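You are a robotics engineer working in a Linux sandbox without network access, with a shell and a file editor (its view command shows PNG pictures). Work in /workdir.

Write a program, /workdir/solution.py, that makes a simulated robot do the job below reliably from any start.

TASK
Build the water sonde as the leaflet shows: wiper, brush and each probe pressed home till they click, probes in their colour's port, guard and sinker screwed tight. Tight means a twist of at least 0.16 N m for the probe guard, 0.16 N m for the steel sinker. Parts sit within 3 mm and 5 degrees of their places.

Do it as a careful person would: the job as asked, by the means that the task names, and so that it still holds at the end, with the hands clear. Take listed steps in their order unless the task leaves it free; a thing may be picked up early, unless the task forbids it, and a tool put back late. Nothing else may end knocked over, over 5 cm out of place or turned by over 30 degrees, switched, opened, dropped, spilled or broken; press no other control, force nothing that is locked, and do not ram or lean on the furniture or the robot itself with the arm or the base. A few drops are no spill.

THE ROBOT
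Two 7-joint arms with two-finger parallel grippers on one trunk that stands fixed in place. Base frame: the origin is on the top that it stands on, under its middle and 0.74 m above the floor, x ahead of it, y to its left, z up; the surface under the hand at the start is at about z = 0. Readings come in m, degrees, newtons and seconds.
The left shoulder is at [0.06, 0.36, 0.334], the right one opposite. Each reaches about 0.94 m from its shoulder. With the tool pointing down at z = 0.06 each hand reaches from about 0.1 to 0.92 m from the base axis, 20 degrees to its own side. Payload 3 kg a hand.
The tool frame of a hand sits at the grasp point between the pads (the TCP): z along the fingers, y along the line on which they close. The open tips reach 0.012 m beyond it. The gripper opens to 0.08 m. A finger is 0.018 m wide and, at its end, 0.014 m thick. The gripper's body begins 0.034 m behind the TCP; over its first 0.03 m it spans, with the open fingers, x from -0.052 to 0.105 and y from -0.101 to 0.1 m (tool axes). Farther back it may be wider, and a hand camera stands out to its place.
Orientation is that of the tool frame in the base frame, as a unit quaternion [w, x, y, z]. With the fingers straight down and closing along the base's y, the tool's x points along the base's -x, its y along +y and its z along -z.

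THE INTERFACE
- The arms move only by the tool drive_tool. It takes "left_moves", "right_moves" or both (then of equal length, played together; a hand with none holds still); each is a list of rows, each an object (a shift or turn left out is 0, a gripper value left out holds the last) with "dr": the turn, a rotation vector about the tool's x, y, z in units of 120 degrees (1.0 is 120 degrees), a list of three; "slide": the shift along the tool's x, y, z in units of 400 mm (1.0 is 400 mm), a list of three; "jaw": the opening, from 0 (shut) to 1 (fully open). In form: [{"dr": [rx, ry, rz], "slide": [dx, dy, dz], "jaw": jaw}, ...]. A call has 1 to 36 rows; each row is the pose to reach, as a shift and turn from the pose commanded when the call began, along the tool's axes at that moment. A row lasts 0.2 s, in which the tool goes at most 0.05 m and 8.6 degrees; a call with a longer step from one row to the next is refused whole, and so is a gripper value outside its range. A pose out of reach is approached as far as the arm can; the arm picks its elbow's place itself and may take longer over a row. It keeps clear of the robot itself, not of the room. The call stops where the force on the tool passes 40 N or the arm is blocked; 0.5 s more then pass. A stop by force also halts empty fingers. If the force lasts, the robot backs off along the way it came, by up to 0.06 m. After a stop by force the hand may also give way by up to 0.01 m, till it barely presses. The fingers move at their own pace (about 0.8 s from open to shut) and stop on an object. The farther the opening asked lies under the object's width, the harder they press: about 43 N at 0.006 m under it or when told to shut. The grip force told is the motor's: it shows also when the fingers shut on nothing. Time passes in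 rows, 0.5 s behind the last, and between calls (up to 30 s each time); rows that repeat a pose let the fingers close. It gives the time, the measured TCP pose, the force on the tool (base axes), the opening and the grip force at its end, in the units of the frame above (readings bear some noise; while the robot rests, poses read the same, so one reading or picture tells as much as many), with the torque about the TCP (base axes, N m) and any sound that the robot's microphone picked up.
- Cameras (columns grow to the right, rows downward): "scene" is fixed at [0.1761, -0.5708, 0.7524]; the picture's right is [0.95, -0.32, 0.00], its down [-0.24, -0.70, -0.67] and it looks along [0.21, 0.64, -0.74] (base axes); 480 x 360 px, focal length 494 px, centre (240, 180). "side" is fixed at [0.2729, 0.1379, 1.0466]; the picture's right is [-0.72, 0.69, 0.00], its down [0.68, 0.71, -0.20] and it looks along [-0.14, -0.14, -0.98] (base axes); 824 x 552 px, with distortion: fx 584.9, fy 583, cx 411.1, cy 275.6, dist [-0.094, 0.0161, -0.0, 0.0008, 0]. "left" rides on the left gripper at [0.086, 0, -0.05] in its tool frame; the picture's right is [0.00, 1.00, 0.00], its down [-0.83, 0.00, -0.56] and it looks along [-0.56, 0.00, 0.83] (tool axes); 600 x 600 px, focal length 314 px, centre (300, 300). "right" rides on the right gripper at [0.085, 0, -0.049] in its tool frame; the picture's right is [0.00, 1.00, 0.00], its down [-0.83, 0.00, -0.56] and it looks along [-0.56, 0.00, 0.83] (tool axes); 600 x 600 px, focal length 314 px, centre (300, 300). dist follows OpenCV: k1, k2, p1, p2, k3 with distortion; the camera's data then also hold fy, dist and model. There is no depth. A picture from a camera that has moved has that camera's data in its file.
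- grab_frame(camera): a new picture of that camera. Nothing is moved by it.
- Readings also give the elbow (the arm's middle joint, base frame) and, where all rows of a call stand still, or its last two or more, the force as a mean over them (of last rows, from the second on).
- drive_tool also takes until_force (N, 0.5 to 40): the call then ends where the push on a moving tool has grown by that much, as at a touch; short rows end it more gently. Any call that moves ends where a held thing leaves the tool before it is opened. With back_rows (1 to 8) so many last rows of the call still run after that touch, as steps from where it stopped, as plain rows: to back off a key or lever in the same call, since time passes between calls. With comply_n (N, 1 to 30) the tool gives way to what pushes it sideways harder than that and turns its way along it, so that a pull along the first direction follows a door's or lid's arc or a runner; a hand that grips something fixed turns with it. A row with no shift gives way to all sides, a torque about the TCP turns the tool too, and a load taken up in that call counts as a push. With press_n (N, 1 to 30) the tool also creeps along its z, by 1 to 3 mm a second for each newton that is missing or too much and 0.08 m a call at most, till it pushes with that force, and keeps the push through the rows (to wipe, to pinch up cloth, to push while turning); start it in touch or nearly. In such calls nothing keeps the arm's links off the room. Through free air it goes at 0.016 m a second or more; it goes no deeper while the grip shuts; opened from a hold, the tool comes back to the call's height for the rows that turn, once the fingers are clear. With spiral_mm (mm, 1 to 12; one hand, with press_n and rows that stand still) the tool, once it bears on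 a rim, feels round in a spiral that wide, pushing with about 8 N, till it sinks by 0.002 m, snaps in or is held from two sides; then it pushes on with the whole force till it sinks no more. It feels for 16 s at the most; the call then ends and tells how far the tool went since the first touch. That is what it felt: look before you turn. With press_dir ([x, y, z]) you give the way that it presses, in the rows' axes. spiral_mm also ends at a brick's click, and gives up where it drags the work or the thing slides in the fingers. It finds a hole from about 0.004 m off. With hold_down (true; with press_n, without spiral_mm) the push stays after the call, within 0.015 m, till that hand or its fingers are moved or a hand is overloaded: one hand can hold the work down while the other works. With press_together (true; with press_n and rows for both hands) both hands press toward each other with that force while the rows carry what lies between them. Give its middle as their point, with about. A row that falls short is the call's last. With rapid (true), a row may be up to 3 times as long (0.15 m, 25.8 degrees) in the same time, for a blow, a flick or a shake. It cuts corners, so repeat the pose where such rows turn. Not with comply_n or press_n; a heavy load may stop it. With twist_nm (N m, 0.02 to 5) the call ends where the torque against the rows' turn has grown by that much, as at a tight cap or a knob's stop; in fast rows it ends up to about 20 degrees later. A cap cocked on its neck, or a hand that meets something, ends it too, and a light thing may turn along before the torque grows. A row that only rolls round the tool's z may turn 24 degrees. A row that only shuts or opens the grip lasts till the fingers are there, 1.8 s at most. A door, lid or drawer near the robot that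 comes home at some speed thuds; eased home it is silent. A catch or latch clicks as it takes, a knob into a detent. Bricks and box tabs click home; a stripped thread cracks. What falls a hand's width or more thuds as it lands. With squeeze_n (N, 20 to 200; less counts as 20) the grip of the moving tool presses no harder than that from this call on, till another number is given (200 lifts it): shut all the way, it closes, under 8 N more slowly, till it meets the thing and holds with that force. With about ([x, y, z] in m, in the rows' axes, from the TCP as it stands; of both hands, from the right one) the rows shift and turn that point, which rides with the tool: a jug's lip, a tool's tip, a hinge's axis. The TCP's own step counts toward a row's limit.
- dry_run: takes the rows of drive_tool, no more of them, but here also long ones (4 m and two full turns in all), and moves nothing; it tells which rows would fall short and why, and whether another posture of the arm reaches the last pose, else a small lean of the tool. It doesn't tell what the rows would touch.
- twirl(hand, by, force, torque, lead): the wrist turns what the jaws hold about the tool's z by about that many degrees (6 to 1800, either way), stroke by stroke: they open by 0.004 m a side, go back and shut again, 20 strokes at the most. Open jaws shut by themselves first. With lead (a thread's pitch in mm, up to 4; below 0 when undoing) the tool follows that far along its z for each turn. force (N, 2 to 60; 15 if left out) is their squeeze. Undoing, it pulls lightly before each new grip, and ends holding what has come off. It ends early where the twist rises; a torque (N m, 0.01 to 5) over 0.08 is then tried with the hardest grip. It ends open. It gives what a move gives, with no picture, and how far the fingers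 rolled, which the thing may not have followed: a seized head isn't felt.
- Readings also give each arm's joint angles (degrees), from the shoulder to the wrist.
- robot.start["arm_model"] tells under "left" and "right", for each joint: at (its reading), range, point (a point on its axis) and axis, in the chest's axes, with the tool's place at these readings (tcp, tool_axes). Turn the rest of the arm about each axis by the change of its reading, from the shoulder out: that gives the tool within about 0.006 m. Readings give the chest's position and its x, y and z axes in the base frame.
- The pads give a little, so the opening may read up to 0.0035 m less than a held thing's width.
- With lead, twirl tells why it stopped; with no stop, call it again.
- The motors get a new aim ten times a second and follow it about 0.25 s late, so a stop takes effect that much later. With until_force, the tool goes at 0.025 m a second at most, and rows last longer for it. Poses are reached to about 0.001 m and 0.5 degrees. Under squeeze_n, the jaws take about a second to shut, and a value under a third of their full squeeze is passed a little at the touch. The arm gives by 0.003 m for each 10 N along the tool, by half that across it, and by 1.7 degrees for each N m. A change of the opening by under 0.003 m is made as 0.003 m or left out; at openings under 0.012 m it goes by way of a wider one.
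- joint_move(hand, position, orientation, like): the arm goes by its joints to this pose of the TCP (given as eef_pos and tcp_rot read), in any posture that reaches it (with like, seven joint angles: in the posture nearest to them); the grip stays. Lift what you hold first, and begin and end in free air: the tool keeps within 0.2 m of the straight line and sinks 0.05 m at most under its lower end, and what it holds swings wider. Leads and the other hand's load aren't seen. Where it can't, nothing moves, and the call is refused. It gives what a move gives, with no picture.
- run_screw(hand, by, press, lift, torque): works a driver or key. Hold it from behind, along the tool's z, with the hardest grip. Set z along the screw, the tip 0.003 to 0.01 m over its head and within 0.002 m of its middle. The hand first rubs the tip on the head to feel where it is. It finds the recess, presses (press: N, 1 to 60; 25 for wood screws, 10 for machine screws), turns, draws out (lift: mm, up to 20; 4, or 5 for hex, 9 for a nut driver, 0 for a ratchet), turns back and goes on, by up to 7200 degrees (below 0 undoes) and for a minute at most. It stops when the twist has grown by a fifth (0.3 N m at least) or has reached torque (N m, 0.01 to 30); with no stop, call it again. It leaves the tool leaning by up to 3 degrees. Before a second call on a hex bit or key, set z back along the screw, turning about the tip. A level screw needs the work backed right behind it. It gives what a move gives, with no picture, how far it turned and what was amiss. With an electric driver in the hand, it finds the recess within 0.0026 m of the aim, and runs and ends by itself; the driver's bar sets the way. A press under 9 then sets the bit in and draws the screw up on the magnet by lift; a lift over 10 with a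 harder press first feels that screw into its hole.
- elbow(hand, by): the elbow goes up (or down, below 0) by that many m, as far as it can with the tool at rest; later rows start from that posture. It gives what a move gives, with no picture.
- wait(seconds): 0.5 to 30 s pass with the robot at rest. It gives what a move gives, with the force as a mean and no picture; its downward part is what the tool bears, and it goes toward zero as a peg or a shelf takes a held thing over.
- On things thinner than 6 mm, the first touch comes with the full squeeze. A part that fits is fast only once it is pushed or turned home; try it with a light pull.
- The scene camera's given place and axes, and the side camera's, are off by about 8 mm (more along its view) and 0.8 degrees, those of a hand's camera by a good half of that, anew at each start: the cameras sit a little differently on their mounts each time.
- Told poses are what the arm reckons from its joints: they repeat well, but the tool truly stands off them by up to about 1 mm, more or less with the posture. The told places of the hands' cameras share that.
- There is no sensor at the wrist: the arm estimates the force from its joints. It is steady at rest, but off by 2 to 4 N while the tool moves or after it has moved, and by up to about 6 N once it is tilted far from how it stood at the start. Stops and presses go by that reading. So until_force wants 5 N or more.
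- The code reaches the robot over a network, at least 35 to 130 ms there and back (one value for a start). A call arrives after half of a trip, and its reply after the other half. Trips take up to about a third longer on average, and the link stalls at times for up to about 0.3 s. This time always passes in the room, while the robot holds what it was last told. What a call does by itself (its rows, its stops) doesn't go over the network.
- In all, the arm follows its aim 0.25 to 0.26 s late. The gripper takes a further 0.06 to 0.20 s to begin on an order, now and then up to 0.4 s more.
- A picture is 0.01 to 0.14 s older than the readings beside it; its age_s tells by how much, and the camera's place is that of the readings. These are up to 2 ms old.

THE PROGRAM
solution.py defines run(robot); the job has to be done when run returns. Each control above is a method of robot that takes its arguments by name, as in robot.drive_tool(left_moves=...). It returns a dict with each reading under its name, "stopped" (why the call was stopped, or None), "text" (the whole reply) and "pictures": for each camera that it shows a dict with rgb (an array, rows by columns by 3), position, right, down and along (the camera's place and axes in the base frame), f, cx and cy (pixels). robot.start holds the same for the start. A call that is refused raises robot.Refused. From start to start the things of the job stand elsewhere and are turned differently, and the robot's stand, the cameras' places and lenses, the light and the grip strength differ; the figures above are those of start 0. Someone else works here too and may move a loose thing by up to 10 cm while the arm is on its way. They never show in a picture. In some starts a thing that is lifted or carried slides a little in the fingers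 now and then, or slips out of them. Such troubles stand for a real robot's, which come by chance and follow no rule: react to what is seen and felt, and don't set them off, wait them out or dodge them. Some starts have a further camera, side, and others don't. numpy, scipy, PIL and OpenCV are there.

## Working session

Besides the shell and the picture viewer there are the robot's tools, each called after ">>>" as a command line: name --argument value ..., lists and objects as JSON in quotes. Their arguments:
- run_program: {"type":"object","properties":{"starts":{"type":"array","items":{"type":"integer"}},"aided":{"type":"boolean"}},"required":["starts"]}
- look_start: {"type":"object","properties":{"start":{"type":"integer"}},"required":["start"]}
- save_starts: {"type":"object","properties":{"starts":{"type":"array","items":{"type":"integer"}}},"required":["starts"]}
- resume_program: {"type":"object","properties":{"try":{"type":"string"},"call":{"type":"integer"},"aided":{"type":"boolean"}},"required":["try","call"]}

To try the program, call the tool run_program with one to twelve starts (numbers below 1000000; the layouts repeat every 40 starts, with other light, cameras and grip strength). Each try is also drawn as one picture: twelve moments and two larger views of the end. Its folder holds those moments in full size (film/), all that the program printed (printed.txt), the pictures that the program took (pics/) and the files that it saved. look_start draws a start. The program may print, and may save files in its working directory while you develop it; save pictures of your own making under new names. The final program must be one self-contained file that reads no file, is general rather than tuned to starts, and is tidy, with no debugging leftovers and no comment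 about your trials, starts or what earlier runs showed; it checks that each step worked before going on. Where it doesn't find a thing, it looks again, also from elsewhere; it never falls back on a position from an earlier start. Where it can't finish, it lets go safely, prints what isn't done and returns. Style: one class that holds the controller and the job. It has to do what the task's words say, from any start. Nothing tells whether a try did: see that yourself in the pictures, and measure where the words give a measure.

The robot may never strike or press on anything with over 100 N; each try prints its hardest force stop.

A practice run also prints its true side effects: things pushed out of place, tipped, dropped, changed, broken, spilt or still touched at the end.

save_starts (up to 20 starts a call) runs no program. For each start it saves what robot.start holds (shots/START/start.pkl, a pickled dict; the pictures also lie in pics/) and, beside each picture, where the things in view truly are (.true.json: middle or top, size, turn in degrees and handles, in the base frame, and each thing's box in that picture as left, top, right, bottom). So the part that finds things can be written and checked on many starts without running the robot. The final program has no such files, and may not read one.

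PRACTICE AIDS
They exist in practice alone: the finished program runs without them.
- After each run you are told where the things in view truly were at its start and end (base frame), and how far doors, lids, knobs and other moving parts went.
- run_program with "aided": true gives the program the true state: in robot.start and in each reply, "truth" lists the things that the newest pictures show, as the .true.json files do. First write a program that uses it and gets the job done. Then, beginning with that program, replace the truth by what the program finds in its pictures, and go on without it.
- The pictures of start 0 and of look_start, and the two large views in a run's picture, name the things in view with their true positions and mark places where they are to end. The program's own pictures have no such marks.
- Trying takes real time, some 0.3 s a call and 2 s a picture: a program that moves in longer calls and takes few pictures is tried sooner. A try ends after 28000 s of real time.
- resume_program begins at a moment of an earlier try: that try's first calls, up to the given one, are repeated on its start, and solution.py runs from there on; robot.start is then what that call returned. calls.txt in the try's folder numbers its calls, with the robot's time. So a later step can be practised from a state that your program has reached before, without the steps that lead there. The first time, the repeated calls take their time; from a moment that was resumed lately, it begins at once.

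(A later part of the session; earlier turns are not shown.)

```bash
cd /workdir && cat src/head.py src/move.py
```

```text
"""Builds the water sonde: wiper, five probes, brush, guard and sinker, in the leaflet's order.

The hand cameras find every thing by matching a model of it, and calibrate themselves on the
sonde's port rings. Each part is looked at again just before it is taken and while it is held,
is seated by touch, and is checked by its click, its height or its twist.
Poses are 4x4 matrices in the base frame; lengths are in metres and angles in degrees.
"""

import itertools
from contextlib import suppress
from operator import itemgetter
from types import SimpleNamespace as Record

import cv2
import numpy as np
from numpy.linalg import inv, norm
from scipy.optimize import least_squares, linear_sum_assignment, minimize
from scipy.spatial.transform import Rotation, Slerp

X, Y, Z = range(3)
first = itemgetter(0)


def shift(x=0.0, y=0.0, z=0.0):
    pose = np.eye(4)
    pose[:3, 3] = x, y, z
    return pose


def turn(axis, degrees):
    """The rotation about X, Y or Z; an array of angles gives an array of rotations."""
    angle = np.radians(degrees)
    i, j = (axis + 1) % 3, (axis + 2) % 3
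    pose = np.zeros(np.shape(angle) + (4, 4)) + np.eye(4)
    pose[..., i, i] = pose[..., j, j] = np.cos(angle)
    pose[..., j, i], pose[..., i, j] = np.sin(angle), -np.sin(angle)
    return pose


def motion(vector):
    """The pose made of a shift and a rotation vector in radians."""
    pose = shift(*vector[:3])
    pose[:3, :3] = cv2.Rodrigues(np.array(vector[3:], float))[0]
    return pose


def spin_of(pose):
    return Rotation.from_matrix(pose[:3, :3]).as_rotvec(degrees=True)


def place(pose, points):
    return np.asarray(points) @ pose[:3, :3].T + pose[:3, 3]


def bearing(vector):
    return np.degrees(np.arctan2(vector[1], vector[0]))


def wrap(degrees, middle=0.0):
    return (degrees - middle + 180) % 360 - 180 + middle


def pointing(position, yaw, tilt=0.0):
    """A tool pose with the fingers down, tipped by tilt away from the hand's camera."""
    return shift(*position) @ turn(Z, yaw) @ turn(Y, 180 - tilt)


def apart(pose, other):
    """How far one pose is from another, as a length and an angle."""
    change = inv(pose) @ other
    return norm(change[:3, 3]), norm(spin_of(change))


def piece(bottom, top, radius, weight=0.0, half=None, at=(0, 0)):
    """An upright prism with rounded corners. Its weight tells how it looks: above 0 it shows
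    the thing's cue, below 0 it does not, 0 leaves that open, and None is never drawn."""
    half = np.array(half or (radius, radius))
    angles = np.radians(np.arange(7.5, 360, 15))
    around = np.c_[np.cos(angles), np.sin(angles)]
    rim = np.sign(around) * (half - radius) + radius * around + at
    corners = np.vstack([np.c_[rim, np.full(len(rim), z)] for z in (bottom, top)])
    return Record(bottom=bottom, top=top, radius=radius, half=half, at=at, weight=weight, corners=corners)


def box_skin(low, high, spacing=0.014):
    """Points spread over the faces of a box."""
    axes = map(np.linspace, low, high, (np.subtract(high, low) / spacing).astype(int) + 2)
    points = np.array(list(itertools.product(*axes)))
    return points[(np.isclose(points, low) | np.isclose(points, high)).any(axis=1)]


def finger_skin(outline):
    """Points spread over a stretch of a finger that has this outline in the tool's y and z."""
    edges = np.linspace(outline, np.roll(outline, 1, axis=0), 4, endpoint=False).reshape(-1, 2)
    return np.array([(x, y, z) for x in (-0.009, 0, 0.009) for y, z in edges])


def corners_of(pieces):
    return np.vstack([p.corners for p in pieces])


def resting(pieces, attitude):
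    """The pose of a thing that lies on the top in this attitude, with its middle over the origin."""
    middle, corners = place(attitude, (0, 0, pieces[-1].top / 2)), place(attitude, corners_of(pieces))
    return shift(*-middle[:2], -corners[:, Z].min()) @ attitude


def slant(tool):
    """How far a tool is from pointing straight down."""
    return np.degrees(np.arccos(np.clip(-tool[Z, Z], -1, 1)))


# The robot. The left arm is the mirror image of the right one; each forearm bulges to one side at the wrist.
SHOULDERS = {"left": np.array([0.06, 0.36, 0.334]), "right": np.array([0.06, -0.36, 0.334])}
MIRROR = {"left": np.array([-1, 1, -1, 1, -1, 1, -1]), "right": np.ones(7)}
UPPER_ARM, FOREARM, WRIST = np.array([[0.0825, 0, 0.316], [-0.0825, 0, 0.384], [-0.088, 0, 0.207]])
LIMITS = np.array([[-164, 164], [-99, 99], [-164, 164], [6, 174], [-164, 164], [-33, 179], [-209, 119]])
BULGE = {"left": -0.078, "right": 0.078}
PARKED = np.array([35, -40, -57, 115, -33, 88, 0])
STROKE = {"left": (95, -190), "right": (-190, 95)}
FULL_OPENING, HIGH = 0.08, 0.45
FINGER = [finger_skin([(0, 0.012), (0.015, 0.012), (0.015, -0.006), (0, -0.006)]),
          finger_skin([(0.008, -0.006), (0.016, -0.006), (0.027, -0.022), (0.013, -0.022)]),
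          finger_skin([(0.013, -0.022), (0.027, -0.022), (0.027, -0.036), (0.006, -0.036), (0.006, -0.029)])]
PALM = box_skin((-1, -0.101, -0.11), (1, 0.101, -0.034), (0.5, 0.01, 0.01))
PALM[:, X] *= 0.011 - 0.2 * PALM[:, Z]
PALM = np.vstack([PALM, box_skin((-0.053, -0.018, -0.096), (-0.032, 0.018, -0.049)),
                  box_skin((0.075, -0.022, -0.095), (0.106, 0.022, -0.046)),
                  box_skin((0.035, -0.01, -0.105), (0.07, 0.01, -0.075)),
                  box_skin((-0.036, -0.088, -0.15), (0.036, 0.088, -0.11), 0.03),
                  box_skin((-0.042, -0.042, -0.28), (0.042, 0.042, -0.15), 0.04)])
FIXTURES = [(shift(), [piece(0, 0.05, 0.048), piece(0.04, 0.1, 0.005, half=(0.07, 0.028)),
                       piece(0, 1.2, 0.01, half=(0.035, 0.025))])]
FIXTURES += [(shift(*shoulder[:2]), [piece(0, 0.42, 0.075), piece(0, 0.02, 0.02, half=(0.09, 0.095), at=(-0.06, 0))])
             for shoulder in SHOULDERS.values()]
BERTH = [piece(0, 0.42, 0.08), piece(0, 0.16, 0.095), piece(0, 0.04, 0.04, half=(0.11, 0.115), at=(-0.06, 0))]
KEEP_OUT = {hand: FIXTURES[:1] + [(shift(*shoulder[:2]), BERTH) for shoulder in SHOULDERS.values()]
            + [(shift(*SHOULDERS[idle][:2]) @ turn(Z, PARKED[0] * MIRROR[idle][0]),
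                [piece(0, 0.5, 0.085, half=(0.085, 0.155))])]
            for hand, idle in itertools.permutations(SHOULDERS)}

# The job. A part's origin is the middle of its foot, and z is up once it is built in.
HUES = {"red": (2, 0.3), "yellow": (42, 0.25), "green": (133, 0.12), "blue": (224, 0.3), "purple": (272, 0.12),
        "orange": (18, 0.35)}
COLOURS = ("red", "yellow", "green", "blue", "purple")
PLATE, COLLAR, HEAD, PORT_CIRCLE, RACK_FOOT, RACK_TOP, THREAD_TURNS = 0.006, 0.035, 0.105, 0.029, 0.010, 0.022, 3
RACK_CELLS = np.array([(x, y, RACK_FOOT) for x in (-0.05, 0, 0.05) for y in (-0.025, 0.025)])
UPRIGHT = np.eye(4)


def grip(height, width, spins=range(0, 360, 15), cost=0.0, aside=(0, 0), slack=0.016, rough=False, skew=0):
    """A place to hold a part, on its axis or aside of it, and the turns of the fingers that suit it.
    A rough grip only serves to move the part to a better place. With a skew, the fingers close at that angle
    to the square way, and so turn a lying part into line; with 90 they take it by its two ends."""
    return Record(point=np.array([*aside, height]), width=width, opening=min(width + slack, FULL_OPENING),
                  spins=spins, cost=cost, rough=rough, skew=skew)


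def rod_grips(width, heights):
    """Rough grips, square and skewed, on a rod that lies close to other things."""
    return [grip(height, width, cost=2, rough=True) for height in heights] + [
        grip(height, width, (0, 180), 2 + abs(skew) / 15, slack=slack, rough=True, skew=skew)
        for height in heights for angle, slack in ((25, 0.02), (45, 0.035)) for skew in (angle, -angle)]


def part(cue, pieces, attitudes, grips, home, entry, lead=0.0, symmetry=0, stand=0.0):
    """attitudes: the ways it can lie, first on its side; home: height of its foot when built in; entry: how
    far above that it meets its seat; lead: its thread's pitch; symmetry: 0 if it is round."""
    rests = [shift(z=stand)] + [resting(pieces, attitude) for attitude in attitudes]
    return Record(cue=cue, pieces=pieces, rests=rests, grips=grips, home=home, entry=entry,
                  lead=lead, symmetry=symmetry)


PARTS = {"wiper": part(
    "edges", [piece(0, 0.012, 0.004), piece(0.012, 0.074, 0.0075, 1), piece(0.074, 0.084, 0.003, 0.01)],
    [turn(Y, 90)], [grip(0.062, 0.015), grip(0.070, 0.015, cost=1)] + rod_grips(0.015, (0.026, 0.043, 0.06)),
    0.093, 0.012, stand=RACK_FOOT)}
PARTS.update({f"{colour} probe": part(
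    colour, [piece(0, 0.012, 0.004, -1), piece(0.012, 0.020, 0.007, -1), piece(0.020, 0.064, 0.007, 1),
             piece(0.064, 0.071, 0.007, -1), piece(0.071, 0.074, 0.0055, -1)],
    [turn(Y, 90)], [grip(0.056, 0.014), grip(0.066, 0.014, cost=1)]
    + rod_grips(0.014, (0.024, 0.04, 0.058))
    + [grip(0.037, 0.074, (0, 180), 5 + 200 * abs(y), (0, y), rough=True, skew=skew)
       for y in (0, 0.006, -0.006, 0.009, -0.009) for skew in (90, -90)],
    0.093, 0.012, stand=RACK_FOOT)
    for colour in COLOURS})
RACKED = tuple(PARTS)
SLEEVES = {name: ((0.012, 0.0075), (0.074, 0.003)) if name == "wiper" else ((0.02, 0.007), (0.064, 0.007))
           for name in RACKED}
PARTS["brush"] = part(
    "orange", [piece(0, 0.006, 0.001, -1, (0.011, 0.004), (x, 0)) for x in (-0.022, 0.022)]
    + [piece(0.006, 0.015, 0.001, 1, (0.034, 0.006)), piece(0.001, 0.0155, 0.007, 1)],
    [turn(X, 90), turn(X, 180)],
    [grip(0.0145, 0.014, (0, 180)), grip(0.0145, 0.068, (90, 270), 2), grip(0.008, 0.068, (90, 270), 2, rough=True)]
    + [grip(height, 0.013, (0, 180), 3 + abs(skew) / 20, (x, 0), 0.016 + abs(skew) / 1100, True, skew)
       for height in (0.0145, 0.006) for x in (-0.022, 0, 0.022) for skew in (0, 25, -25, 45, -45, 60, -60)],
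    0.168, 0.009, symmetry=180)
BRISTLES = np.array([(side * x, 0, 0.002) for side in (1, -1) for x in (0.016, 0.021, 0.026)])
PARTS["guard"] = part(
    "dark", [piece(0, 0.020, 0.0425, 0.7), piece(0.020, 0.095, 0.0425, 0.25), piece(0.095, 0.101, 0.0425, 1),
             piece(0.101, 0.119, 0.016, 2), piece(0.119, 0.131, 0.004)],
    [turn(Y, 90), turn(Y, 143)],
    [grip(0.118, 0.0315)], 0.0955, 0.0095, lead=0.0015)
RIM_GRIPS = [grip(0.004, 0.004, (0, 180), 0, (0, y), 0.022, True) for y in (-0.04, 0.04)]
BAR = np.array([(0.04, y, z) for y in (-0.005, 0, 0.005) for z in np.linspace(0.025, 0.09, 12)])
PARTS["sinker"] = part(
    "edges", [piece(0, 0.02, 0.021, 1), piece(0, 0, 0.021, 1), piece(0.02, 0.02, 0.021, 1),
              piece(0.022, 0.022, 0.019, 1)],
    [turn(Y, 90), turn(Y, 180)],
    [grip(0.016, 0.042), grip(0.022, 0.042, cost=1.5), grip(0.007, 0.042, rough=True)], 0.214, 0.0125, lead=0.00125)
DELIVERED = {"guard": 1, "brush": 0, "sinker": 0}

MODELS = dict(PARTS)
MODELS.update({f"{colour} ring": Record(
    cue=colour, pieces=[piece(0, 0.0001, 0.008, 1), piece(0.0001, 0.0002, 0.005, -1)],
    rests=[shift(z=HEAD)], symmetry=0) for colour in COLOURS})
MODELS["sonde"] = Record(pieces=[piece(0, PLATE, 0.001, half=(0.06, 0.07)), piece(PLATE, COLLAR, 0.05),
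                                 piece(PLATE, COLLAR, 0.002, None, (0.012, 0.018), (0.057, -0.007)),
                                 piece(COLLAR, HEAD, 0.039)])
MODELS["rack"] = Record(pieces=[piece(0, RACK_TOP, 0.001, half=(0.075, 0.05))])
MODELS["leaflet"] = Record(
    cue="cream", pieces=[piece(0, 0.305, 0.001, 1, (0.002, 0.21))], rests=[turn(Y, 30)], symmetry=360)
MODELS["easel"] = Record(pieces=[piece(0, 0.05 * k, 0.001, None, (0.195 - 0.029 * k, 0.21)) for k in range(1, 6)])

SURVEY = {"left": (0.22, 0.0), "right": (-0.5, -0.26, -0.02)}
CALIBRATION = ((0, 0.25, 0.0), (80, 0.17, 0.01), (0, 0.17, -0.02), (-85, 0.24, 0.03), (-170, 0.18, 0.0))
TAPS = [(0, 0)] + [(way * 0.001 * along, 0.0017 * across) for along, across in (
    (2, 0), (1, 1), (1, -1), (4, 0), (3, 1), (3, -1), (6, 0), (5, 1), (5, -1)) for way in (-1, 1)]
TILTS = [sign * tilt for tilt in (12, 25, 35, 45, 55, 67, 80, 92, 110, 130, 140, 152, 165) for sign in (1, -1)] + [0]
SKIM = 0.0015
TIGHT, PROOF_ANGLE = 0.16, 40
HOVER, ATTEMPTS, WORKSPACE, SEEN, EASY, WORST = 0.05, 10, 0.48, 0.2, 9, 18


class SondeBuilder:
    """Drives one arm at a time, with the other one parked, and builds the sonde with it."""

    def __init__(self, robot):
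        self.robot, self.reply = robot, robot.start
        self.troubles = (RuntimeError, ValueError, cv2.error, robot.Refused)
        self.hand = self.held = None
        self.clicked, self.bumps, self.setbacks = False, 0, 0
        self.things, self.built, self.waiting, self.lost = {}, [], [], set()
        self.seats, self.ports, self.casts, self.failures, self.refused, self.cage_grips = {}, {}, {}, [], [], []
        self.rests = {name: [model.rests[DELIVERED.get(name, 0)]] for name, model in PARTS.items()}
        self.corrections = {hand: np.eye(4) for hand in SHOULDERS}
        self.mounts = {hand: inv(self.tool(hand)) @ self.told_camera(robot.start["pictures"][hand])
                       for hand in SHOULDERS}

    def read(self, name, hand=None):
        return np.array(self.reply[f"{hand or self.hand}_{name}"])

    def tool(self, hand=None):
        pose = shift(*self.read("eef_pos", hand))
        pose[:3, :3] = Rotation.from_quat(np.roll(self.read("tcp_rot", hand), -1)).as_matrix()
        return pose

    # ---------------------------------------------------------------- the arm and its room

    @staticmethod
    def links(hand, joints):
        """The poses of the elbow, the wrist and the tool for one set of joint readings or many."""
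        q = (joints * MIRROR[hand]).T
        elbow = shift(*SHOULDERS[hand]) @ turn(Z, q[0]) @ turn(Y, q[1]) @ turn(Z, q[2]) @ shift(*UPPER_ARM)
        wrist = elbow @ turn(Y, q[3]) @ shift(*FOREARM) @ turn(Z, q[4])
        return elbow, wrist, wrist @ turn(Y, q[5]) @ shift(*WRIST) @ turn(Z, q[6])

    @staticmethod
    def postures(hand, tool):
        """The joint readings that put the tool at this pose, for every few degrees of the last joint."""
        q7 = np.arange(*LIMITS[6], 3.0) * MIRROR[hand][6]
        wrist = tool @ turn(Z, -q7) @ shift(*-WRIST)
        reach = np.einsum("nji,nj->in", wrist[:, :3, :3], wrist[:, :3, 3] - SHOULDERS[hand])
        upper, fore, found = norm(UPPER_ARM), norm(FOREARM), []
        with np.errstate(invalid="ignore"):
            bend = np.arccos((norm(reach, axis=0) ** 2 - upper ** 2 - fore ** 2) / (2 * upper * fore))
            q4 = np.degrees(bend) + bearing(UPPER_ARM[[Z, X]]) - bearing(FOREARM[[Z, X]])
            chord = (turn(Y, -q4)[:, :3, :3] @ UPPER_ARM + FOREARM).T
            swing = np.degrees(np.arccos(chord[Z] / np.hypot(reach[X], reach[Z])))
            for side, lean in itertools.product((1, -1), repeat=2):
                q6 = side * swing - bearing(reach[[Z, X]])
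                q5 = bearing(chord) - bearing(np.einsum("nij,jn->in", turn(Y, q6)[:, :3, :3], reach))
                arm = wrist @ turn(Y, -q6) @ turn(Z, -q5) @ turn(Y, -q4)
                q2 = lean * np.degrees(np.arccos(arm[:, Z, Z]))
                q1, q3 = bearing(lean * arm[:, :2, Z].T), bearing((-lean * arm[:, Z, X], lean * arm[:, Z, Y]))
                found.append(np.column_stack([q1, q2, q3, q4, q5, q6, q7]))
            joints = wrap(np.vstack(found) * MIRROR[hand], LIMITS.mean(axis=1))
            return joints[((joints > LIMITS[:, 0] + 3) & (joints < LIMITS[:, 1] - 3)).all(axis=1)]

    def strain(self, hand, joints):
        """How awkward postures are: near limits, twisted, with a low elbow, or near things or the other arm."""
        margins = np.minimum(joints - LIMITS[:, 0], LIMITS[:, 1] - joints)
        elbow, wrist, tool = self.links(hand, joints)
        humps = [wrist, wrist @ shift(y=BULGE[hand])] + [tool @ shift(z=-back) for back in (0.16, 0.25)]
        elbow, wrist, humps = elbow[:, :3, 3], wrist[:, :3, 3], np.vstack(humps)[:, :3, 3]
        gap = np.minimum(self.distance(humps), humps[:, Z]).reshape(4, -1).min(axis=0) - 0.052
        room = self.distance(np.linspace(elbow, wrist, 5).reshape(-1, 3), fixtures=KEEP_OUT[hand])
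        room = np.minimum(room.reshape(5, -1).min(axis=0), wrist[:, Z])
        berth = norm(np.maximum(wrist - SHOULDERS[hand] * (1, -1, 1), (-1, -1, 0)), axis=1)
        return ((np.maximum(20 - margins, 0) ** 2).sum(axis=1) / 100 + (np.maximum(0.09 - room, 0) / 0.015) ** 2
                + (joints[:, 0] / 150) ** 2 + (joints[:, 2] / 70) ** 2 + (joints[:, 4] / 80) ** 4
                + (np.maximum(20 - joints[:, 5], 0) / 10) ** 2 + 3 * (0.66 - elbow[:, Z])
                + (np.maximum(0.255 - berth, 0) / 0.02) ** 2 + (np.maximum(0.025 - gap, 0) / 0.005) ** 2)

    def posture(self, hand, tool):
        """The easiest way to hold the tool at this pose, as (strain, joint readings)."""
        joints = self.postures(hand, tool)
        if not len(joints):
            return np.inf, None
        strains = self.strain(hand, joints)
        return strains.min(), joints[strains.argmin()]

    def posture_near(self, tool, joints):
        found = self.postures(self.hand, tool)
        if not len(found):
            raise RuntimeError("a pose is out of reach")
        return found[norm(found - joints, axis=1).argmin()]

    @staticmethod
    def fingers(gap):
        return [(points + [0, gap / 2, 0]) * [1, side, 1] for points in FINGER for side in (1, -1)]

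    def body(self, gap):
        """Points on the hand and on what it holds, in the tool's frame."""
        load = [place(inv(self.held.pose), corners_of(PARTS[self.held.name].pieces))] if self.held else []
        return np.vstack([PALM] + self.fingers(gap) + load)

    @staticmethod
    def distance_to(solids, points):
        """For each point, the distance to the nearest of the (pose, pieces); 0.2 at most."""
        nearest = np.full(len(points), 0.2)
        for pose, pieces in solids:
            local = place(inv(pose), points)
            near = np.abs(local[:, :2]).max(axis=1) < 0.15 + max(p.half.max() for p in pieces)
            x, y, z = local[near].T
            for p in pieces:
                dx, dy = np.abs([x - p.at[X], y - p.at[Y]]) - p.half[:, None] + p.radius
                side = np.hypot(np.maximum(dx, 0), np.maximum(dy, 0)) - p.radius
                end = np.maximum(p.bottom - z, z - p.top)
                nearest[near] = np.minimum(nearest[near], np.hypot(np.maximum(side, 0), np.maximum(end, 0)))
        return nearest

    def distance(self, points, skip=(), fixtures=FIXTURES):
        things = [(pose, MODELS[name].pieces) for name, pose in self.things.items() if name not in skip]
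        return self.distance_to(things + list(fixtures), points)

    # ---------------------------------------------------------------- moving

    def moves(self, changes, opening=None):
        """The working hand's rows for changes that are each a shift and a rotation vector in the tool's axes."""
        rows = [{"slide": [float(v) / 0.4 for v in row[:3]], "dr": [float(v) / 120 for v in row[3:]]}
                for row in changes]
        if opening is not None:
            rows[0]["jaw"] = float(min(opening / FULL_OPENING, 1))
        return {f"{self.hand}_moves": rows}

    def drive(self, changes, opening=None, **options):
        """Plays rows and returns why the robot stopped, if it did."""
        self.reply = self.robot.drive_tool(**self.moves(changes, opening), **options)
        self.clicked |= any(sound in str(self.reply.get("heard")) for sound in ("snap", "click"))
        if self.held and opening is None and not self.holds(self.held.grip):
            raise RuntimeError("it slipped out of the fingers")
        return self.reply["stopped"]

    def holds(self, hold):
        gap = self.read("finger_gap")
        return gap > 0.001 and abs(gap - hold.width) < 0.0045

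    def set_jaws(self, opening):
        self.drive(np.zeros((1, 6)), opening)

    def change_to(self, pose):
        change = inv(self.tool()) @ pose
        return np.r_[change[:3, 3], spin_of(change)]

    def follow(self, *legs, opening=None):
        """Moves through free air along lists of poses, with a short rest at the end of each."""
        path, last = [], self.tool()
        for leg in legs:
            poses = np.array([last, *leg])
            steps = [max(np.divide(apart(a, b), (0.044, 7.5))) + 1e-6 for a, b in zip(poses, poses[1:])]
            marks = np.r_[0, np.cumsum(steps)]
            stops = np.linspace(0, marks[-1], int(marks[-1]) + 2)[1:]
            rows = np.tile(np.eye(4), (len(stops), 1, 1))
            rows[:, :3, :3] = Slerp(marks, Rotation.from_matrix(poses[:, :3, :3]))(stops).as_matrix()
            rows[:, :3, 3] = np.column_stack([np.interp(stops, marks, poses[:, axis, 3]) for axis in range(3)])
            path += [*rows] + [poses[-1]] * int(len(rows) > 1 and leg is not legs[-1])
            last = poses[-1]
        for start in range(0, len(path), 22):
            changes = [self.change_to(pose) for pose in path[start:start + 22]]
            if norm(changes[0][:3]) > 0.0495 or norm(changes[0][3:]) > 8.5:
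                return False
            stopped = self.drive(changes, opening)
            if stopped:
                self.bumps += 1
                raise RuntimeError(stopped)
        return max(np.divide(apart(self.tool(), last), (0.004, 2))) < 1

    def rise(self, height):
        if self.tool()[Z, 3] < height - 0.005:
            self.follow([shift(z=height - self.tool()[Z, 3]) @ self.tool()])

    def perch(self, tool):
        """The pose nearest to this one that is high above everything and well clear of the robot."""
        shoulder, wrist = SHOULDERS[self.hand][:2], place(tool, (0, 0, -0.15))[:2]
        span = norm(wrist - shoulder)
        x, y = shoulder + (wrist - shoulder) * np.clip(span, 0.36, 0.48) / span
        return shift(max(x, 0.25) - wrist[X], y - wrist[Y], HIGH - tool[Z, 3]) @ tool

    def swing(self, joints):
        """Moves by the joints, high above everything."""
        self.follow([shift(z=max(HIGH - 0.08 - self.tool()[Z, 3], 0)) @ self.tool(), self.perch(self.tool())])
        tool = self.links(self.hand, joints)[2]
        rotation = np.roll(Rotation.from_matrix(tool[:3, :3]).as_quat(), 1)
        self.reply = self.robot.joint_move(hand=self.hand, position=tool[:3, 3].tolist(),
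                                           orientation=rotation.tolist(), like=np.float64(joints).tolist())

    def relax(self):
        """Brings the elbow back up when it has drifted into an awkward posture."""
        now = self.read("joint angles")
        strain, joints = self.posture(self.hand, self.tool())
        if self.strain(self.hand, now[None])[0] > strain + 0.8:
            rise = np.diff(self.links(self.hand, np.array([now, joints]))[0][:, Z, 3])[0]
            if rise > 0.005:
                self.reply = self.robot.elbow(hand=self.hand, by=float(rise))

    def use(self, hand):
        """Makes this the working hand and parks the other one."""
        if hand != self.hand:
            self.hand = next(other for other in SHOULDERS if other != hand)
            self.swing(PARKED)
            self.hand = hand

    def route(self, target, joints):
        """Up, across as the joints would go but high enough to clear everything, and down."""
        across = self.links(self.hand, np.linspace(self.read("joint angles"), joints, 24))[2]
        across[0], across[-1] = self.tool(), target
        body = self.body(max(self.read("finger_gap"), 0.03))
        for height in np.arange(across[:, Z, 3].min(), 0.7, 0.02):
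            across[:, Z, 3] = np.maximum(across[:, Z, 3], height)
            points = np.vstack([place(pose, body) for pose in across])
            if min(points[:, Z].min() - 0.02, self.distance(points, fixtures=()).min()) > 0.016:
                break
        return across[:1], across[1:], [target]

    def can_follow(self, poses):
        changes = np.array([self.change_to(pose) for pose in poses])
        for last, spin in zip(changes[:, 3:], changes[1:, 3:]):
            if norm(spin - last) > 180:
                spin -= 360 * spin / norm(spin)
        return "fall short" not in self.robot.dry_run(**self.moves(changes))["text"]

    def travel(self, target, opening=None, depth=0.0):
        """Goes over everything to the target, in a posture from which the tool can sink by depth."""
        lowest = shift(z=-depth) @ target
        joints = self.posture(self.hand, lowest)[1]
        if joints is not None:
            self.relax()
            twisted = np.abs(joints - self.read("joint angles"))[[2, 4]].max() > 50
            for by_joints in (twisted, not twisted):
                with suppress(self.robot.Refused):
                    if by_joints:
                        self.swing(self.posture_near(self.perch(target), joints))
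                    legs = self.route(target, self.posture_near(target, joints))
                    if self.can_follow([*np.vstack(legs), lowest]) and self.follow(*legs, opening=opening):
                        return
        self.failures.append((self.hand, lowest))
        raise RuntimeError("a pose is out of reach")

    def reach(self, target, force=7):
        """Moves slowly straight to the target or until something is touched, and tells whether it was."""
        change = self.change_to(target)
        count = min(int(max(norm(change[:3]) / 0.004, norm(change[3:]) / 4)) + 1, 36)
        touched = self.drive(np.linspace(0, change, count + 1)[1:], until_force=force)
        if "out of reach" in self.reply["text"]:
            raise RuntimeError("a pose is out of reach")
        return bool(touched)

    def lower(self, depth, force=7):
        return self.reach(shift(z=-depth) @ self.tool(), force)

    def press(self, force, rows, **options):
        """Pushes down with this force. The arm gives outward under a load, so it aims a little inward."""
        inward = (SHOULDERS[self.hand] - self.tool()[:3, 3])[:2]
        way = np.r_[0.13 * inward / norm(inward), -1] @ self.tool()[:3, :3]
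        self.drive(np.zeros((rows, 6)), press_n=force, press_dir=(way / norm(way)).tolist(), **options)

    def roll(self, degrees, lead=0.0):
        """Turns the tool about its z. Along a thread it follows the lead and ends where the twist rises.
        Returns how far it went and whether it was stopped."""
        rows = np.linspace(0, [0, 0, lead * degrees / 360, 0, 0, degrees], int(abs(degrees) / 23) + 2)[1:]
        before = self.tool()
        stopped = self.drive(rows, twist_nm=2.5 * TIGHT) if lead else self.drive(rows)
        return wrap(bearing((inv(before) @ self.tool())[:2, X]), degrees / 2), stopped
```

```bash
cd /workdir && cat src/see.py
```

```text
    # ---------------------------------------------------------------- seeing

    def look(self):
        """Takes a picture with the working hand's camera."""
        picture = self.robot.grab_frame(camera=self.hand)["pictures"][self.hand]
        return self.make_view(picture, self.hand, self.tool(), self.read("finger_gap"))

    @staticmethod
    def told_camera(picture):
        pose = shift(*picture["position"])
        axes = np.column_stack([picture["right"], picture["down"], picture["along"]])
        pose[:3, :3] = Rotation.from_matrix(axes).as_matrix()
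        return pose

    def make_view(self, picture, hand, tool, gap):
        """A picture without colour cast, with the fingers masked and the table's brightness mapped."""
        view = Record(hand=hand, tool=tool, f=picture["f"], centre=np.array([picture["cx"], picture["cy"]]) - 0.5,
                      cues={})
        rgb = cv2.GaussianBlur(picture["rgb"].astype(np.float32), (0, 0), 0.7) + 2
        hidden = np.zeros(rgb.shape[:2], np.uint8)
        palm = np.array([(x, y, -0.0325) for x in (-0.032, 0.032) for y in (-0.101, 0.101)])
        for points in self.fingers(gap) + [palm]:
            outline = self.project(view, place(view.tool, points))
            cv2.fillConvexPoly(hidden, cv2.convexHull(outline.round().astype(np.int32)), 1)
        margin = 5 if hand in self.seats else 25
        view.clear = cv2.dilate(hidden, np.ones((margin, margin), np.uint8)) == 0

        grey = rgb.mean(axis=2)
        plain = view.clear & (np.abs(grey - cv2.blur(grey, (9, 9))) < 0.04 * grey)
        plain &= (grey > 0.6 * np.median(grey[plain])) & (rgb.max(axis=2) < 250)
        cast = self.casts.setdefault(hand, np.median(rgb[plain] / grey[plain, None], axis=0))
        view.rgb = rgb / cast
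        view.grey = view.rgb.mean(axis=2)
        share = plain.astype(np.float32)
        view.light = ((cv2.blur(share * view.grey, (151, 151)) + 0.02 * np.median(view.grey[plain]))
                      / (cv2.blur(share, (151, 151)) + 0.02))
        return view

    def camera(self, view):
        """The camera's pose is reckoned from the tool's, so that the arm's own errors cancel when it reaches."""
        return view.tool @ self.mounts[view.hand] @ self.corrections[view.hand]

    def project(self, view, points):
        local = place(inv(self.camera(view)), points)
        return local[..., :2] / np.maximum(local[..., 2:], 0.005) * view.f + view.centre

    @staticmethod
    def sample(image, pixels):
        return cv2.remap(image, pixels.astype(np.float32), None, cv2.INTER_LINEAR)

    @staticmethod
    def cue(view, name):
        """Where the view shows a colour: 1 for yes, -1 for no and 0 behind the fingers.
        The cue 'edges' is the gradient of the log brightness instead."""
        if name not in view.cues:
            red, green, blue = cv2.split(view.rgb)
            if name == "edges":
                level = cv2.GaussianBlur(np.log(view.grey + 0.1 * view.light), (0, 0), 0.8)
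                view.cues[name] = np.dstack(np.gradient(level)[::-1]) * view.clear[..., None]
                return view.cues[name]
            if name == "dark":
                value = (0.45 - view.grey / view.light) / 0.12
            elif name == "cream":
                warmth = cv2.blur((red - blue) / (red + blue), (3, 3))
                value = np.minimum((warmth - 0.022) / 0.012, (view.grey / view.light - 0.6) / 0.1)
                value = cv2.morphologyEx(value, cv2.MORPH_CLOSE, np.ones((5, 5), np.uint8))
            else:
                hue, saturation = HUES[name]
                chroma = (red - (green + blue) / 2 + 0.866j * (green - blue)) * np.exp(-1j * np.radians(hue))
                strength = (chroma.real - 2 * np.abs(chroma.imag)).astype(np.float32)
                peak = cv2.dilate(strength, np.ones((5, 5), np.uint8))
                value = 4 * strength / np.maximum(peak, saturation * view.grey + 0.06 * view.light) - 2
            view.cues[name] = (np.clip(value, -1, 1) * view.clear).astype(np.float32)
        return view.cues[name]

    def outlines(self, view, model, pose, above=-1.0):
        """The pieces of a model that reach above a height, as (weight, polygon in the picture), from far to near.
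        A flat piece is a face, which shows from its own end only."""
        height = place(inv(pose), self.camera(view)[:3, 3])[Z]
        drawn = [p for p in model.pieces
                 if p.weight is not None and (p.top > p.bottom or (height > p.top) == (p.top > 0))]
        drawn.sort(key=lambda p: -abs(height - (p.bottom + p.top) / 2))
        corners = place(pose, np.reshape([p.corners for p in drawn], (len(drawn), 48, 3)))
        return [(p.weight, cv2.convexHull(pixels)[:, 0]) for p, pixels, top in
                zip(drawn, self.project(view, corners).astype(np.float32), corners[..., Z].max(axis=1)) if top > above]

    def edge_fit(self, view, outline):
        """How well the view's edges run along an outline, from -1 to 1."""
        loop = np.vstack([outline, outline[:1]])
        along = np.r_[0, np.cumsum(norm(np.diff(loop, axis=0), axis=1))]
        stops = np.linspace(0, along[-1], 48, endpoint=False)
        points = np.column_stack([np.interp(stops, along, side) for side in loop.T])
        tangent = np.roll(points, -1, axis=0) - np.roll(points, 1, axis=0)
        tangent /= norm(tangent, axis=1, keepdims=True) + 1e-9
        slope = self.sample(self.cue(view, "edges"), points[None])[0]
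        across = np.abs(slope[:, 0] * tangent[:, 1] - slope[:, 1] * tangent[:, 0])
        lengthwise = np.abs((slope * tangent).sum(axis=1))
        return np.mean((across - lengthwise) / (across + lengthwise + 0.03))

    def edge_matcher(self, view, model):
        """A function that rates how well the view's edges run along the model's outline at a pose."""
        return lambda pose: np.mean([self.edge_fit(view, outline)
                                     for weight, outline in self.outlines(view, model, pose) if weight > 0])

    @staticmethod
    def cue_of(name, pose):
        """What a thing is known by. The wiper stands in the dark rack, but may lie on the light top."""
        return "dark" if name == "wiper" and pose[Z, Z] < 0.9 else MODELS[name].cue

    def area_matcher(self, view, name, pose, reach):
        """A function that rates how well the model covers its colour at poses within reach of this one.
        A dark thing is also rated by the sharpness of its silhouette, which its shadow lacks."""
        model, eye, middle = MODELS[name], self.camera(view)[:3, 3], self.middle(name, pose)
        pixels = np.vstack([outline for _, outline in self.outlines(view, model, pose)]).clip(-100, 700)
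        band = 2 + 0.08 * np.ptp(pixels, axis=0).min()
        border = band + reach * view.f / norm(middle - eye)
        corner = pixels.min(axis=0) - border
        extent = pixels.max(axis=0) + border - corner
        scale = min(4, 220 / extent.max())
        size = tuple(int(side) + 1 for side in extent * scale)

        def polygon(outline):
            return np.round((outline - corner) * scale * 16).astype(np.int32)

        def cut_out(cue):
            window = cv2.warpAffine(self.cue(view, cue), np.c_[scale * np.eye(2), -scale * corner], size)
            for other, where in self.things.items():
                if other != name and norm((self.middle(other) - eye)[:2]) < norm((middle - eye)[:2]):
                    for _, outline in self.outlines(view, MODELS[other], where, middle[Z] + 0.002):
                        cv2.fillConvexPoly(window, polygon(outline), 0, shift=4)
            return window

        colour, outflow = cut_out(self.cue_of(name, pose)), None
        shown = np.maximum(colour, 0)
        if self.cue_of(name, pose) == "dark":
            slopes = cut_out("edges")
            slopes /= norm(slopes, axis=2, keepdims=True) + 0.06
            outflow = np.gradient(slopes[..., 0], axis=1) + np.gradient(slopes[..., 1], axis=0)

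        def match(trial):
            canvas = np.zeros(colour.shape, np.float32)
            polygons = [(weight, polygon(outline)) for weight, outline in self.outlines(view, model, trial)]
            cv2.polylines(canvas, [points for _, points in polygons], True, -1, int(2 * band * scale) + 1, shift=4)
            for weight, points in polygons:
                cv2.fillConvexPoly(canvas, points, weight, shift=4)
            inside, outside = np.maximum(canvas, 0), np.maximum(-canvas, 0)
            inside, outside = inside / (inside.sum() + 1), outside / (outside.sum() + 1)
            area = min(np.vdot(inside - outside, colour) / 2, 4 * np.vdot(inside, shown))
            if outflow is None:
                return area
            girth = cv2.arcLength(cv2.convexHull(np.vstack([points for _, points in polygons])), True) / 16
            return 0.3 * area + 0.7 * outflow[canvas >= 0.1].sum() / girth

        return match

    def rater(self, name, pose, views, reach):
        """A function that rates from 0 to 1 how well poses near this one fit the views that show it."""
        model, matchers, shown = MODELS[name], [], 0
        corners = place(pose, [p.corners for p in model.pieces if p.weight and p.weight > 0])
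        for view in views:
            share = self.sample(view.clear.astype(np.float32), self.project(view, corners)).mean()
            if share > 0.1:
                shown += share
                matchers.append(self.edge_matcher(view, model) if self.cue_of(name, pose) == "edges"
                                else self.area_matcher(view, name, pose, reach))
        return lambda trial: sum(match(trial) for match in matchers) / max(shown, min(len(views), 1.5))

    def middle(self, name, pose=None):
        return place(self.things[name] if pose is None else pose, (0, 0, MODELS[name].pieces[-1].top / 2))

    def rate(self, name, pose, views):
        return self.rater(name, pose, views, 0)(pose)

    def fit(self, name, pose, views, reach, pivot=None, freedoms=None, stiffness=0.0):
        """Refines a pose against the views and returns (rating, pose). The pose moves by the listed
        freedoms (three shifts, three turns) of the pivot frame; by default it slides on the table."""
        model = MODELS[name]
        corners = corners_of(model.pieces)
        if pivot is None:
            pivot = shift(*place(pose, corners).mean(axis=0))
            freedoms = [0, 1] if abs(pose[Z, Z]) > 0.99 and not model.symmetry else [0, 1, 5]
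        units = np.where(np.array(freedoms) < 3, 1, 2 / np.ptp(corners, axis=0).max())
        rate, local = self.rater(name, pose, views, 2 * reach), inv(pivot) @ pose

        def moved(values):
            vector = np.zeros(6)
            vector[freedoms] = values * units
            return pivot @ motion(vector) @ local

        def loss(values):
            return stiffness * (values @ values) - rate(moved(values))

        count = len(freedoms)
        steps = np.linspace(-reach, reach, 9 if model.cue == "edges" else 3)
        values = min((np.r_[a, b, np.zeros(count - 2)] for a in steps for b in steps), key=loss)
        for size in (steps[1] - steps[0]) * np.array([0.5, 0.15]):
            simplex = values + np.vstack([np.zeros(count), size * np.eye(count)])
            result = minimize(loss, values, method="Nelder-Mead", options=dict(
                initial_simplex=simplex, xatol=size / 20, fatol=1, maxfev=50 * count))
            values = result.x
        return -result.fun, moved(values)

    @staticmethod
    def grid(centre, radius, step, height):
        offsets = np.arange(-radius, radius + step / 2, step)
        x, y = np.meshgrid(centre[X] + offsets, centre[Y] + offsets)
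        return np.dstack([x, y, np.full_like(x, height)])

    @staticmethod
    def peaks(evidence, points, spacing, count):
        """The grid points of the highest local maxima."""
        kernel = np.ones((2 * int(spacing) + 3,) * 2, np.uint8)
        tops = (evidence >= cv2.dilate(evidence, kernel)) & (evidence > np.median(evidence) + 1e-3)
        return points[tops][np.argsort(-evidence[tops])[:count]]

    def roundness(self, view, points, radius):
        """How well the view shows a circle round each point of a level grid; the radius is in grid steps."""
        level = self.sample(np.log(view.grey + 0.1 * view.light), self.project(view, points))
        slope, total = np.nan_to_num(np.dstack(np.gradient(level)[::-1])), 0
        for angle in np.radians(np.arange(0, 360, 20)):
            ray = np.array([np.cos(angle), np.sin(angle)], np.float32)
            across, lengthwise = np.abs(slope @ ray), np.abs(slope @ (ray[::-1] * np.float32([-1, 1])))
            total += cv2.warpAffine((across - lengthwise) / (across + lengthwise + 0.03),
                                    np.c_[np.eye(2), -ray * radius], level.shape)
        return total

    def seeds(self, name, rest, views, centre, radius):
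        """The centre, and places near it where the views agree that such a thing might lie."""
        cue, pieces = self.cue_of(name, rest), [p for p in MODELS[name].pieces if p.weight and p.weight > 0]
        corners = place(rest, corners_of(pieces))
        size, circular = np.sort(np.ptp(corners, axis=0))[1], cue == "edges" and abs(rest[Z, Z]) > 0.9
        step, height = (0.0015, corners[:, Z].max()) if circular else (max(0.002, size / 20), corners[:, Z].mean())
        points = self.grid(centre, radius, step, height)
        if corners[:, Z].max() < 0.02:
            points[..., Z] += self.ground(points.reshape(-1, 3)).reshape(points.shape[:2])
        if circular:
            face = pieces[-1 if rest[Z, Z] > 0 else 0]
            evidence = sum(self.roundness(view, points, face.radius / step) for view in views)
        else:
            maps = [self.cue(view, cue) for view in views]
            if cue == "edges":
                maps = [np.tanh(20 * norm(slopes, axis=2)) for slopes in maps]
            evidence = np.mean([np.maximum(self.sample(image, self.project(view, points)), 0)
                                for view, image in zip(views, maps)], axis=0) ** 2
        evidence[norm(points[..., :2] - centre[:2], axis=2) > radius] = 0
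        evidence[evidence > 0] *= self.is_free(name, points[evidence > 0])
        if not circular:
            evidence = cv2.GaussianBlur(evidence, (0, 0), size / step / 3)
        seeds = [*self.peaks(evidence, points, size / step / 2, 6), points[len(points) // 2, len(points) // 2]]
        return [shift(*seed - (0, 0, height)) for seed in seeds]

    def ground(self, points):
        """The height of the top, the rack or the sonde under each point."""
        return np.max([level * (self.distance(points * (1, 1, 0) + (0, 0, level - 0.001), PARTS, ()) <= 0)
                       for level in (PLATE, RACK_TOP, COLLAR, HEAD)], axis=0)

    def is_free(self, name, points, hollow=()):
        """Which points are where a thing of this name can be: not inside another, and among the robot's
        grey parts only if it has a colour."""
        behind = -0.1 if MODELS[name].cue in HUES else 0.03
        return (self.distance(points, (name, "rack", *hollow)) > 0) & (points[:, X] > behind) | name.endswith("ring")

    def plausible(self, name, pose):
        """From 1 for a pose in the open down to 0 for one that is sunk into the top or other things.
        The easel is open at its sides."""
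        corners = place(pose, corners_of(MODELS[name].pieces))
        core = 0.8 * corners + 0.2 * corners.mean(axis=0)
        return np.mean(self.is_free(name, core, ["easel"]) & (core[:, Z] > -0.001)) ** 4

    def ends(self, name, pose, views):
        """For a lying thing, the best place along its axis as it is, and the best one end for end."""
        length = MODELS[name].pieces[-1].top
        rate = self.rater(name, pose, views, length / 2)
        return [max((pose @ shift(z=along) @ way for along in np.linspace(-0.35, 0.35, 29) * length), key=rate)
                for way in (UPRIGHT, shift(z=length) @ turn(X, 180))]

    def find(self, name, views, centre, radius, rests=None):
        """The best (rating, pose) for a thing that rests within radius of the centre."""
        model, found = MODELS[name], [(0.0, None)]
        size = np.sort(np.ptp(corners_of(model.pieces), axis=0))
        reach = min(size[1] / 3, 0.012)
        for rest in rests or model.rests:
            yaws = range(0, model.symmetry if abs(rest[Z, Z]) > 0.99 else 360, 20) or [0]
            count = 3 if size[1] > 0.05 else 7 if self.cue_of(name, rest) == "edges" and len(yaws) > 1 else 1
            steps = (np.arange(count) - count // 2) * size[1] / (2 * count - 1)
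            guesses = []
            for seed in self.seeds(name, rest, views, np.asarray(centre), radius):
                rate = self.rater(name, seed @ rest, views, size[2] / 2)
                for yaw in yaws:
                    poses = [shift(x, y) @ seed @ turn(Z, yaw) @ rest for x in steps for y in steps]
                    guesses.append(max(((rate(pose), pose) for pose in poses), key=first))
            fits = [self.fit(name, guess, views, reach) for _, guess in sorted(guesses, key=first)[-5:]]
            if fits and abs(rest[Z, Z]) < 0.9:
                ends = self.ends(name, max(fits, key=first)[1], views)
                fits += [self.fit(name, guess, views, reach / 3) for guess in ends]
            found += [(rating * self.plausible(name, pose), pose) for rating, pose in fits]
        return max(found, key=first)

    def marks(self, name, pose, views):
        """How well the views show what tells a part's ends apart: bristles, a hole, or its small pieces."""
        if name == "brush":
            return 0.15 * np.mean([self.sample(np.maximum(self.cue(view, "dark"), self.cue(view, "orange").clip(max=0)),
                                               self.project(view, place(pose, [BRISTLES]))) for view in views])
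        if name == "sinker":
            hole = place(pose, self.grid((0, 0), 0.004, 0.002, 0))
            return 0.3 * sum(self.sample(self.cue(view, "dark"), self.project(view, hole)).max() for view in views
                             if place(inv(pose), self.camera(view)[:3, 3])[Z] < -0.05) / len(views)
        return np.mean([self.edge_fit(view, outline) for view in views
                        for weight, outline in self.outlines(view, PARTS[name], pose) if weight < 0.1])

    def rod_ends(self, name, view, pose):
        """For the two ends of a held rod's sleeve: the height, and how far along the pose's x it shows, or None."""
        image = -1.7 * np.log(view.grey / view.light + 0.05) if name == "wiper" else self.cue(view, PARTS[name].cue)
        shifts, steps = np.arange(-0.014, 0.014, 0.00025), np.linspace(-0.002, 0.002, 8)
        front = np.sign(place(inv(pose), self.camera(view)[:3, 3])[X])
        for inward, (height, radius) in zip((1, -1), SLEEVES[name]):
            points = np.stack(np.broadcast_arrays(shifts[:, None] + front * radius, 0, height + steps), axis=-1)
            contrast = self.sample(image, self.project(view, place(pose, points))) @ np.sign(inward * steps) / 8
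            yield height, shifts[contrast.argmax()] if contrast.max() > 0.6 else None

    def cage_roll(self, pose, views):
        """The angle about the guard's axis at which its first bar lies: there the six bars look darkest."""
        bars = np.array([place(frame, BAR) for frame in pose @ turn(Z, np.arange(360))])
        brightness = sum(self.sample(view.grey / view.light, self.project(view, bars)).mean(axis=1) for view in views)
        return brightness.reshape(6, 60).sum(axis=0).argmin()

    def find_fallen(self, name, views, guess):
        """The best (rating, pose) for a part near a guessed pose that may lie or lean in any way.
        A pose that the fingers or the part's seat have not borne out before is less likely."""
        model = PARTS[name]
        half = shift(z=model.pieces[-1].top / 2)

        def refit(pose, reach):
            rating, pose = self.fit(name, pose, views, reach, pose @ half, list(range(6 if model.symmetry else 5)))
            corners = place(pose, corners_of(model.pieces))
            supported = min(corners[:, Z].min(), self.distance(corners, (name,)).min()) < 0.006
            return rating * self.plausible(name, pose) * supported, pose

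        rested = [self.find(name, views, self.middle(name, guess), 0.04, [rest]) for rest in model.rests]
        rested = [fit for fit in rested + [self.fit(name, guess, views, 0.005)] if fit[0] > 0]
        if not rested:
            return 0.0, None
        best = max((refit(pose, 0.01) for _, pose in rested), key=first)[1]
        leaning = [refit(pose, 0.003) for pose in self.ends(name, best, views)]
        fits = [(rating + 0.04, pose) for rating, pose in rested] + leaning
        scores = [rating + self.marks(name, pose, views) - 0.12 * sum(
            old[:3, Z] @ pose[:3, Z] > 0.7 and apart(old, pose)[0] < radius for old, radius in self.refused)
            for rating, pose in fits]
        return fits[np.argmax(scores)]
```

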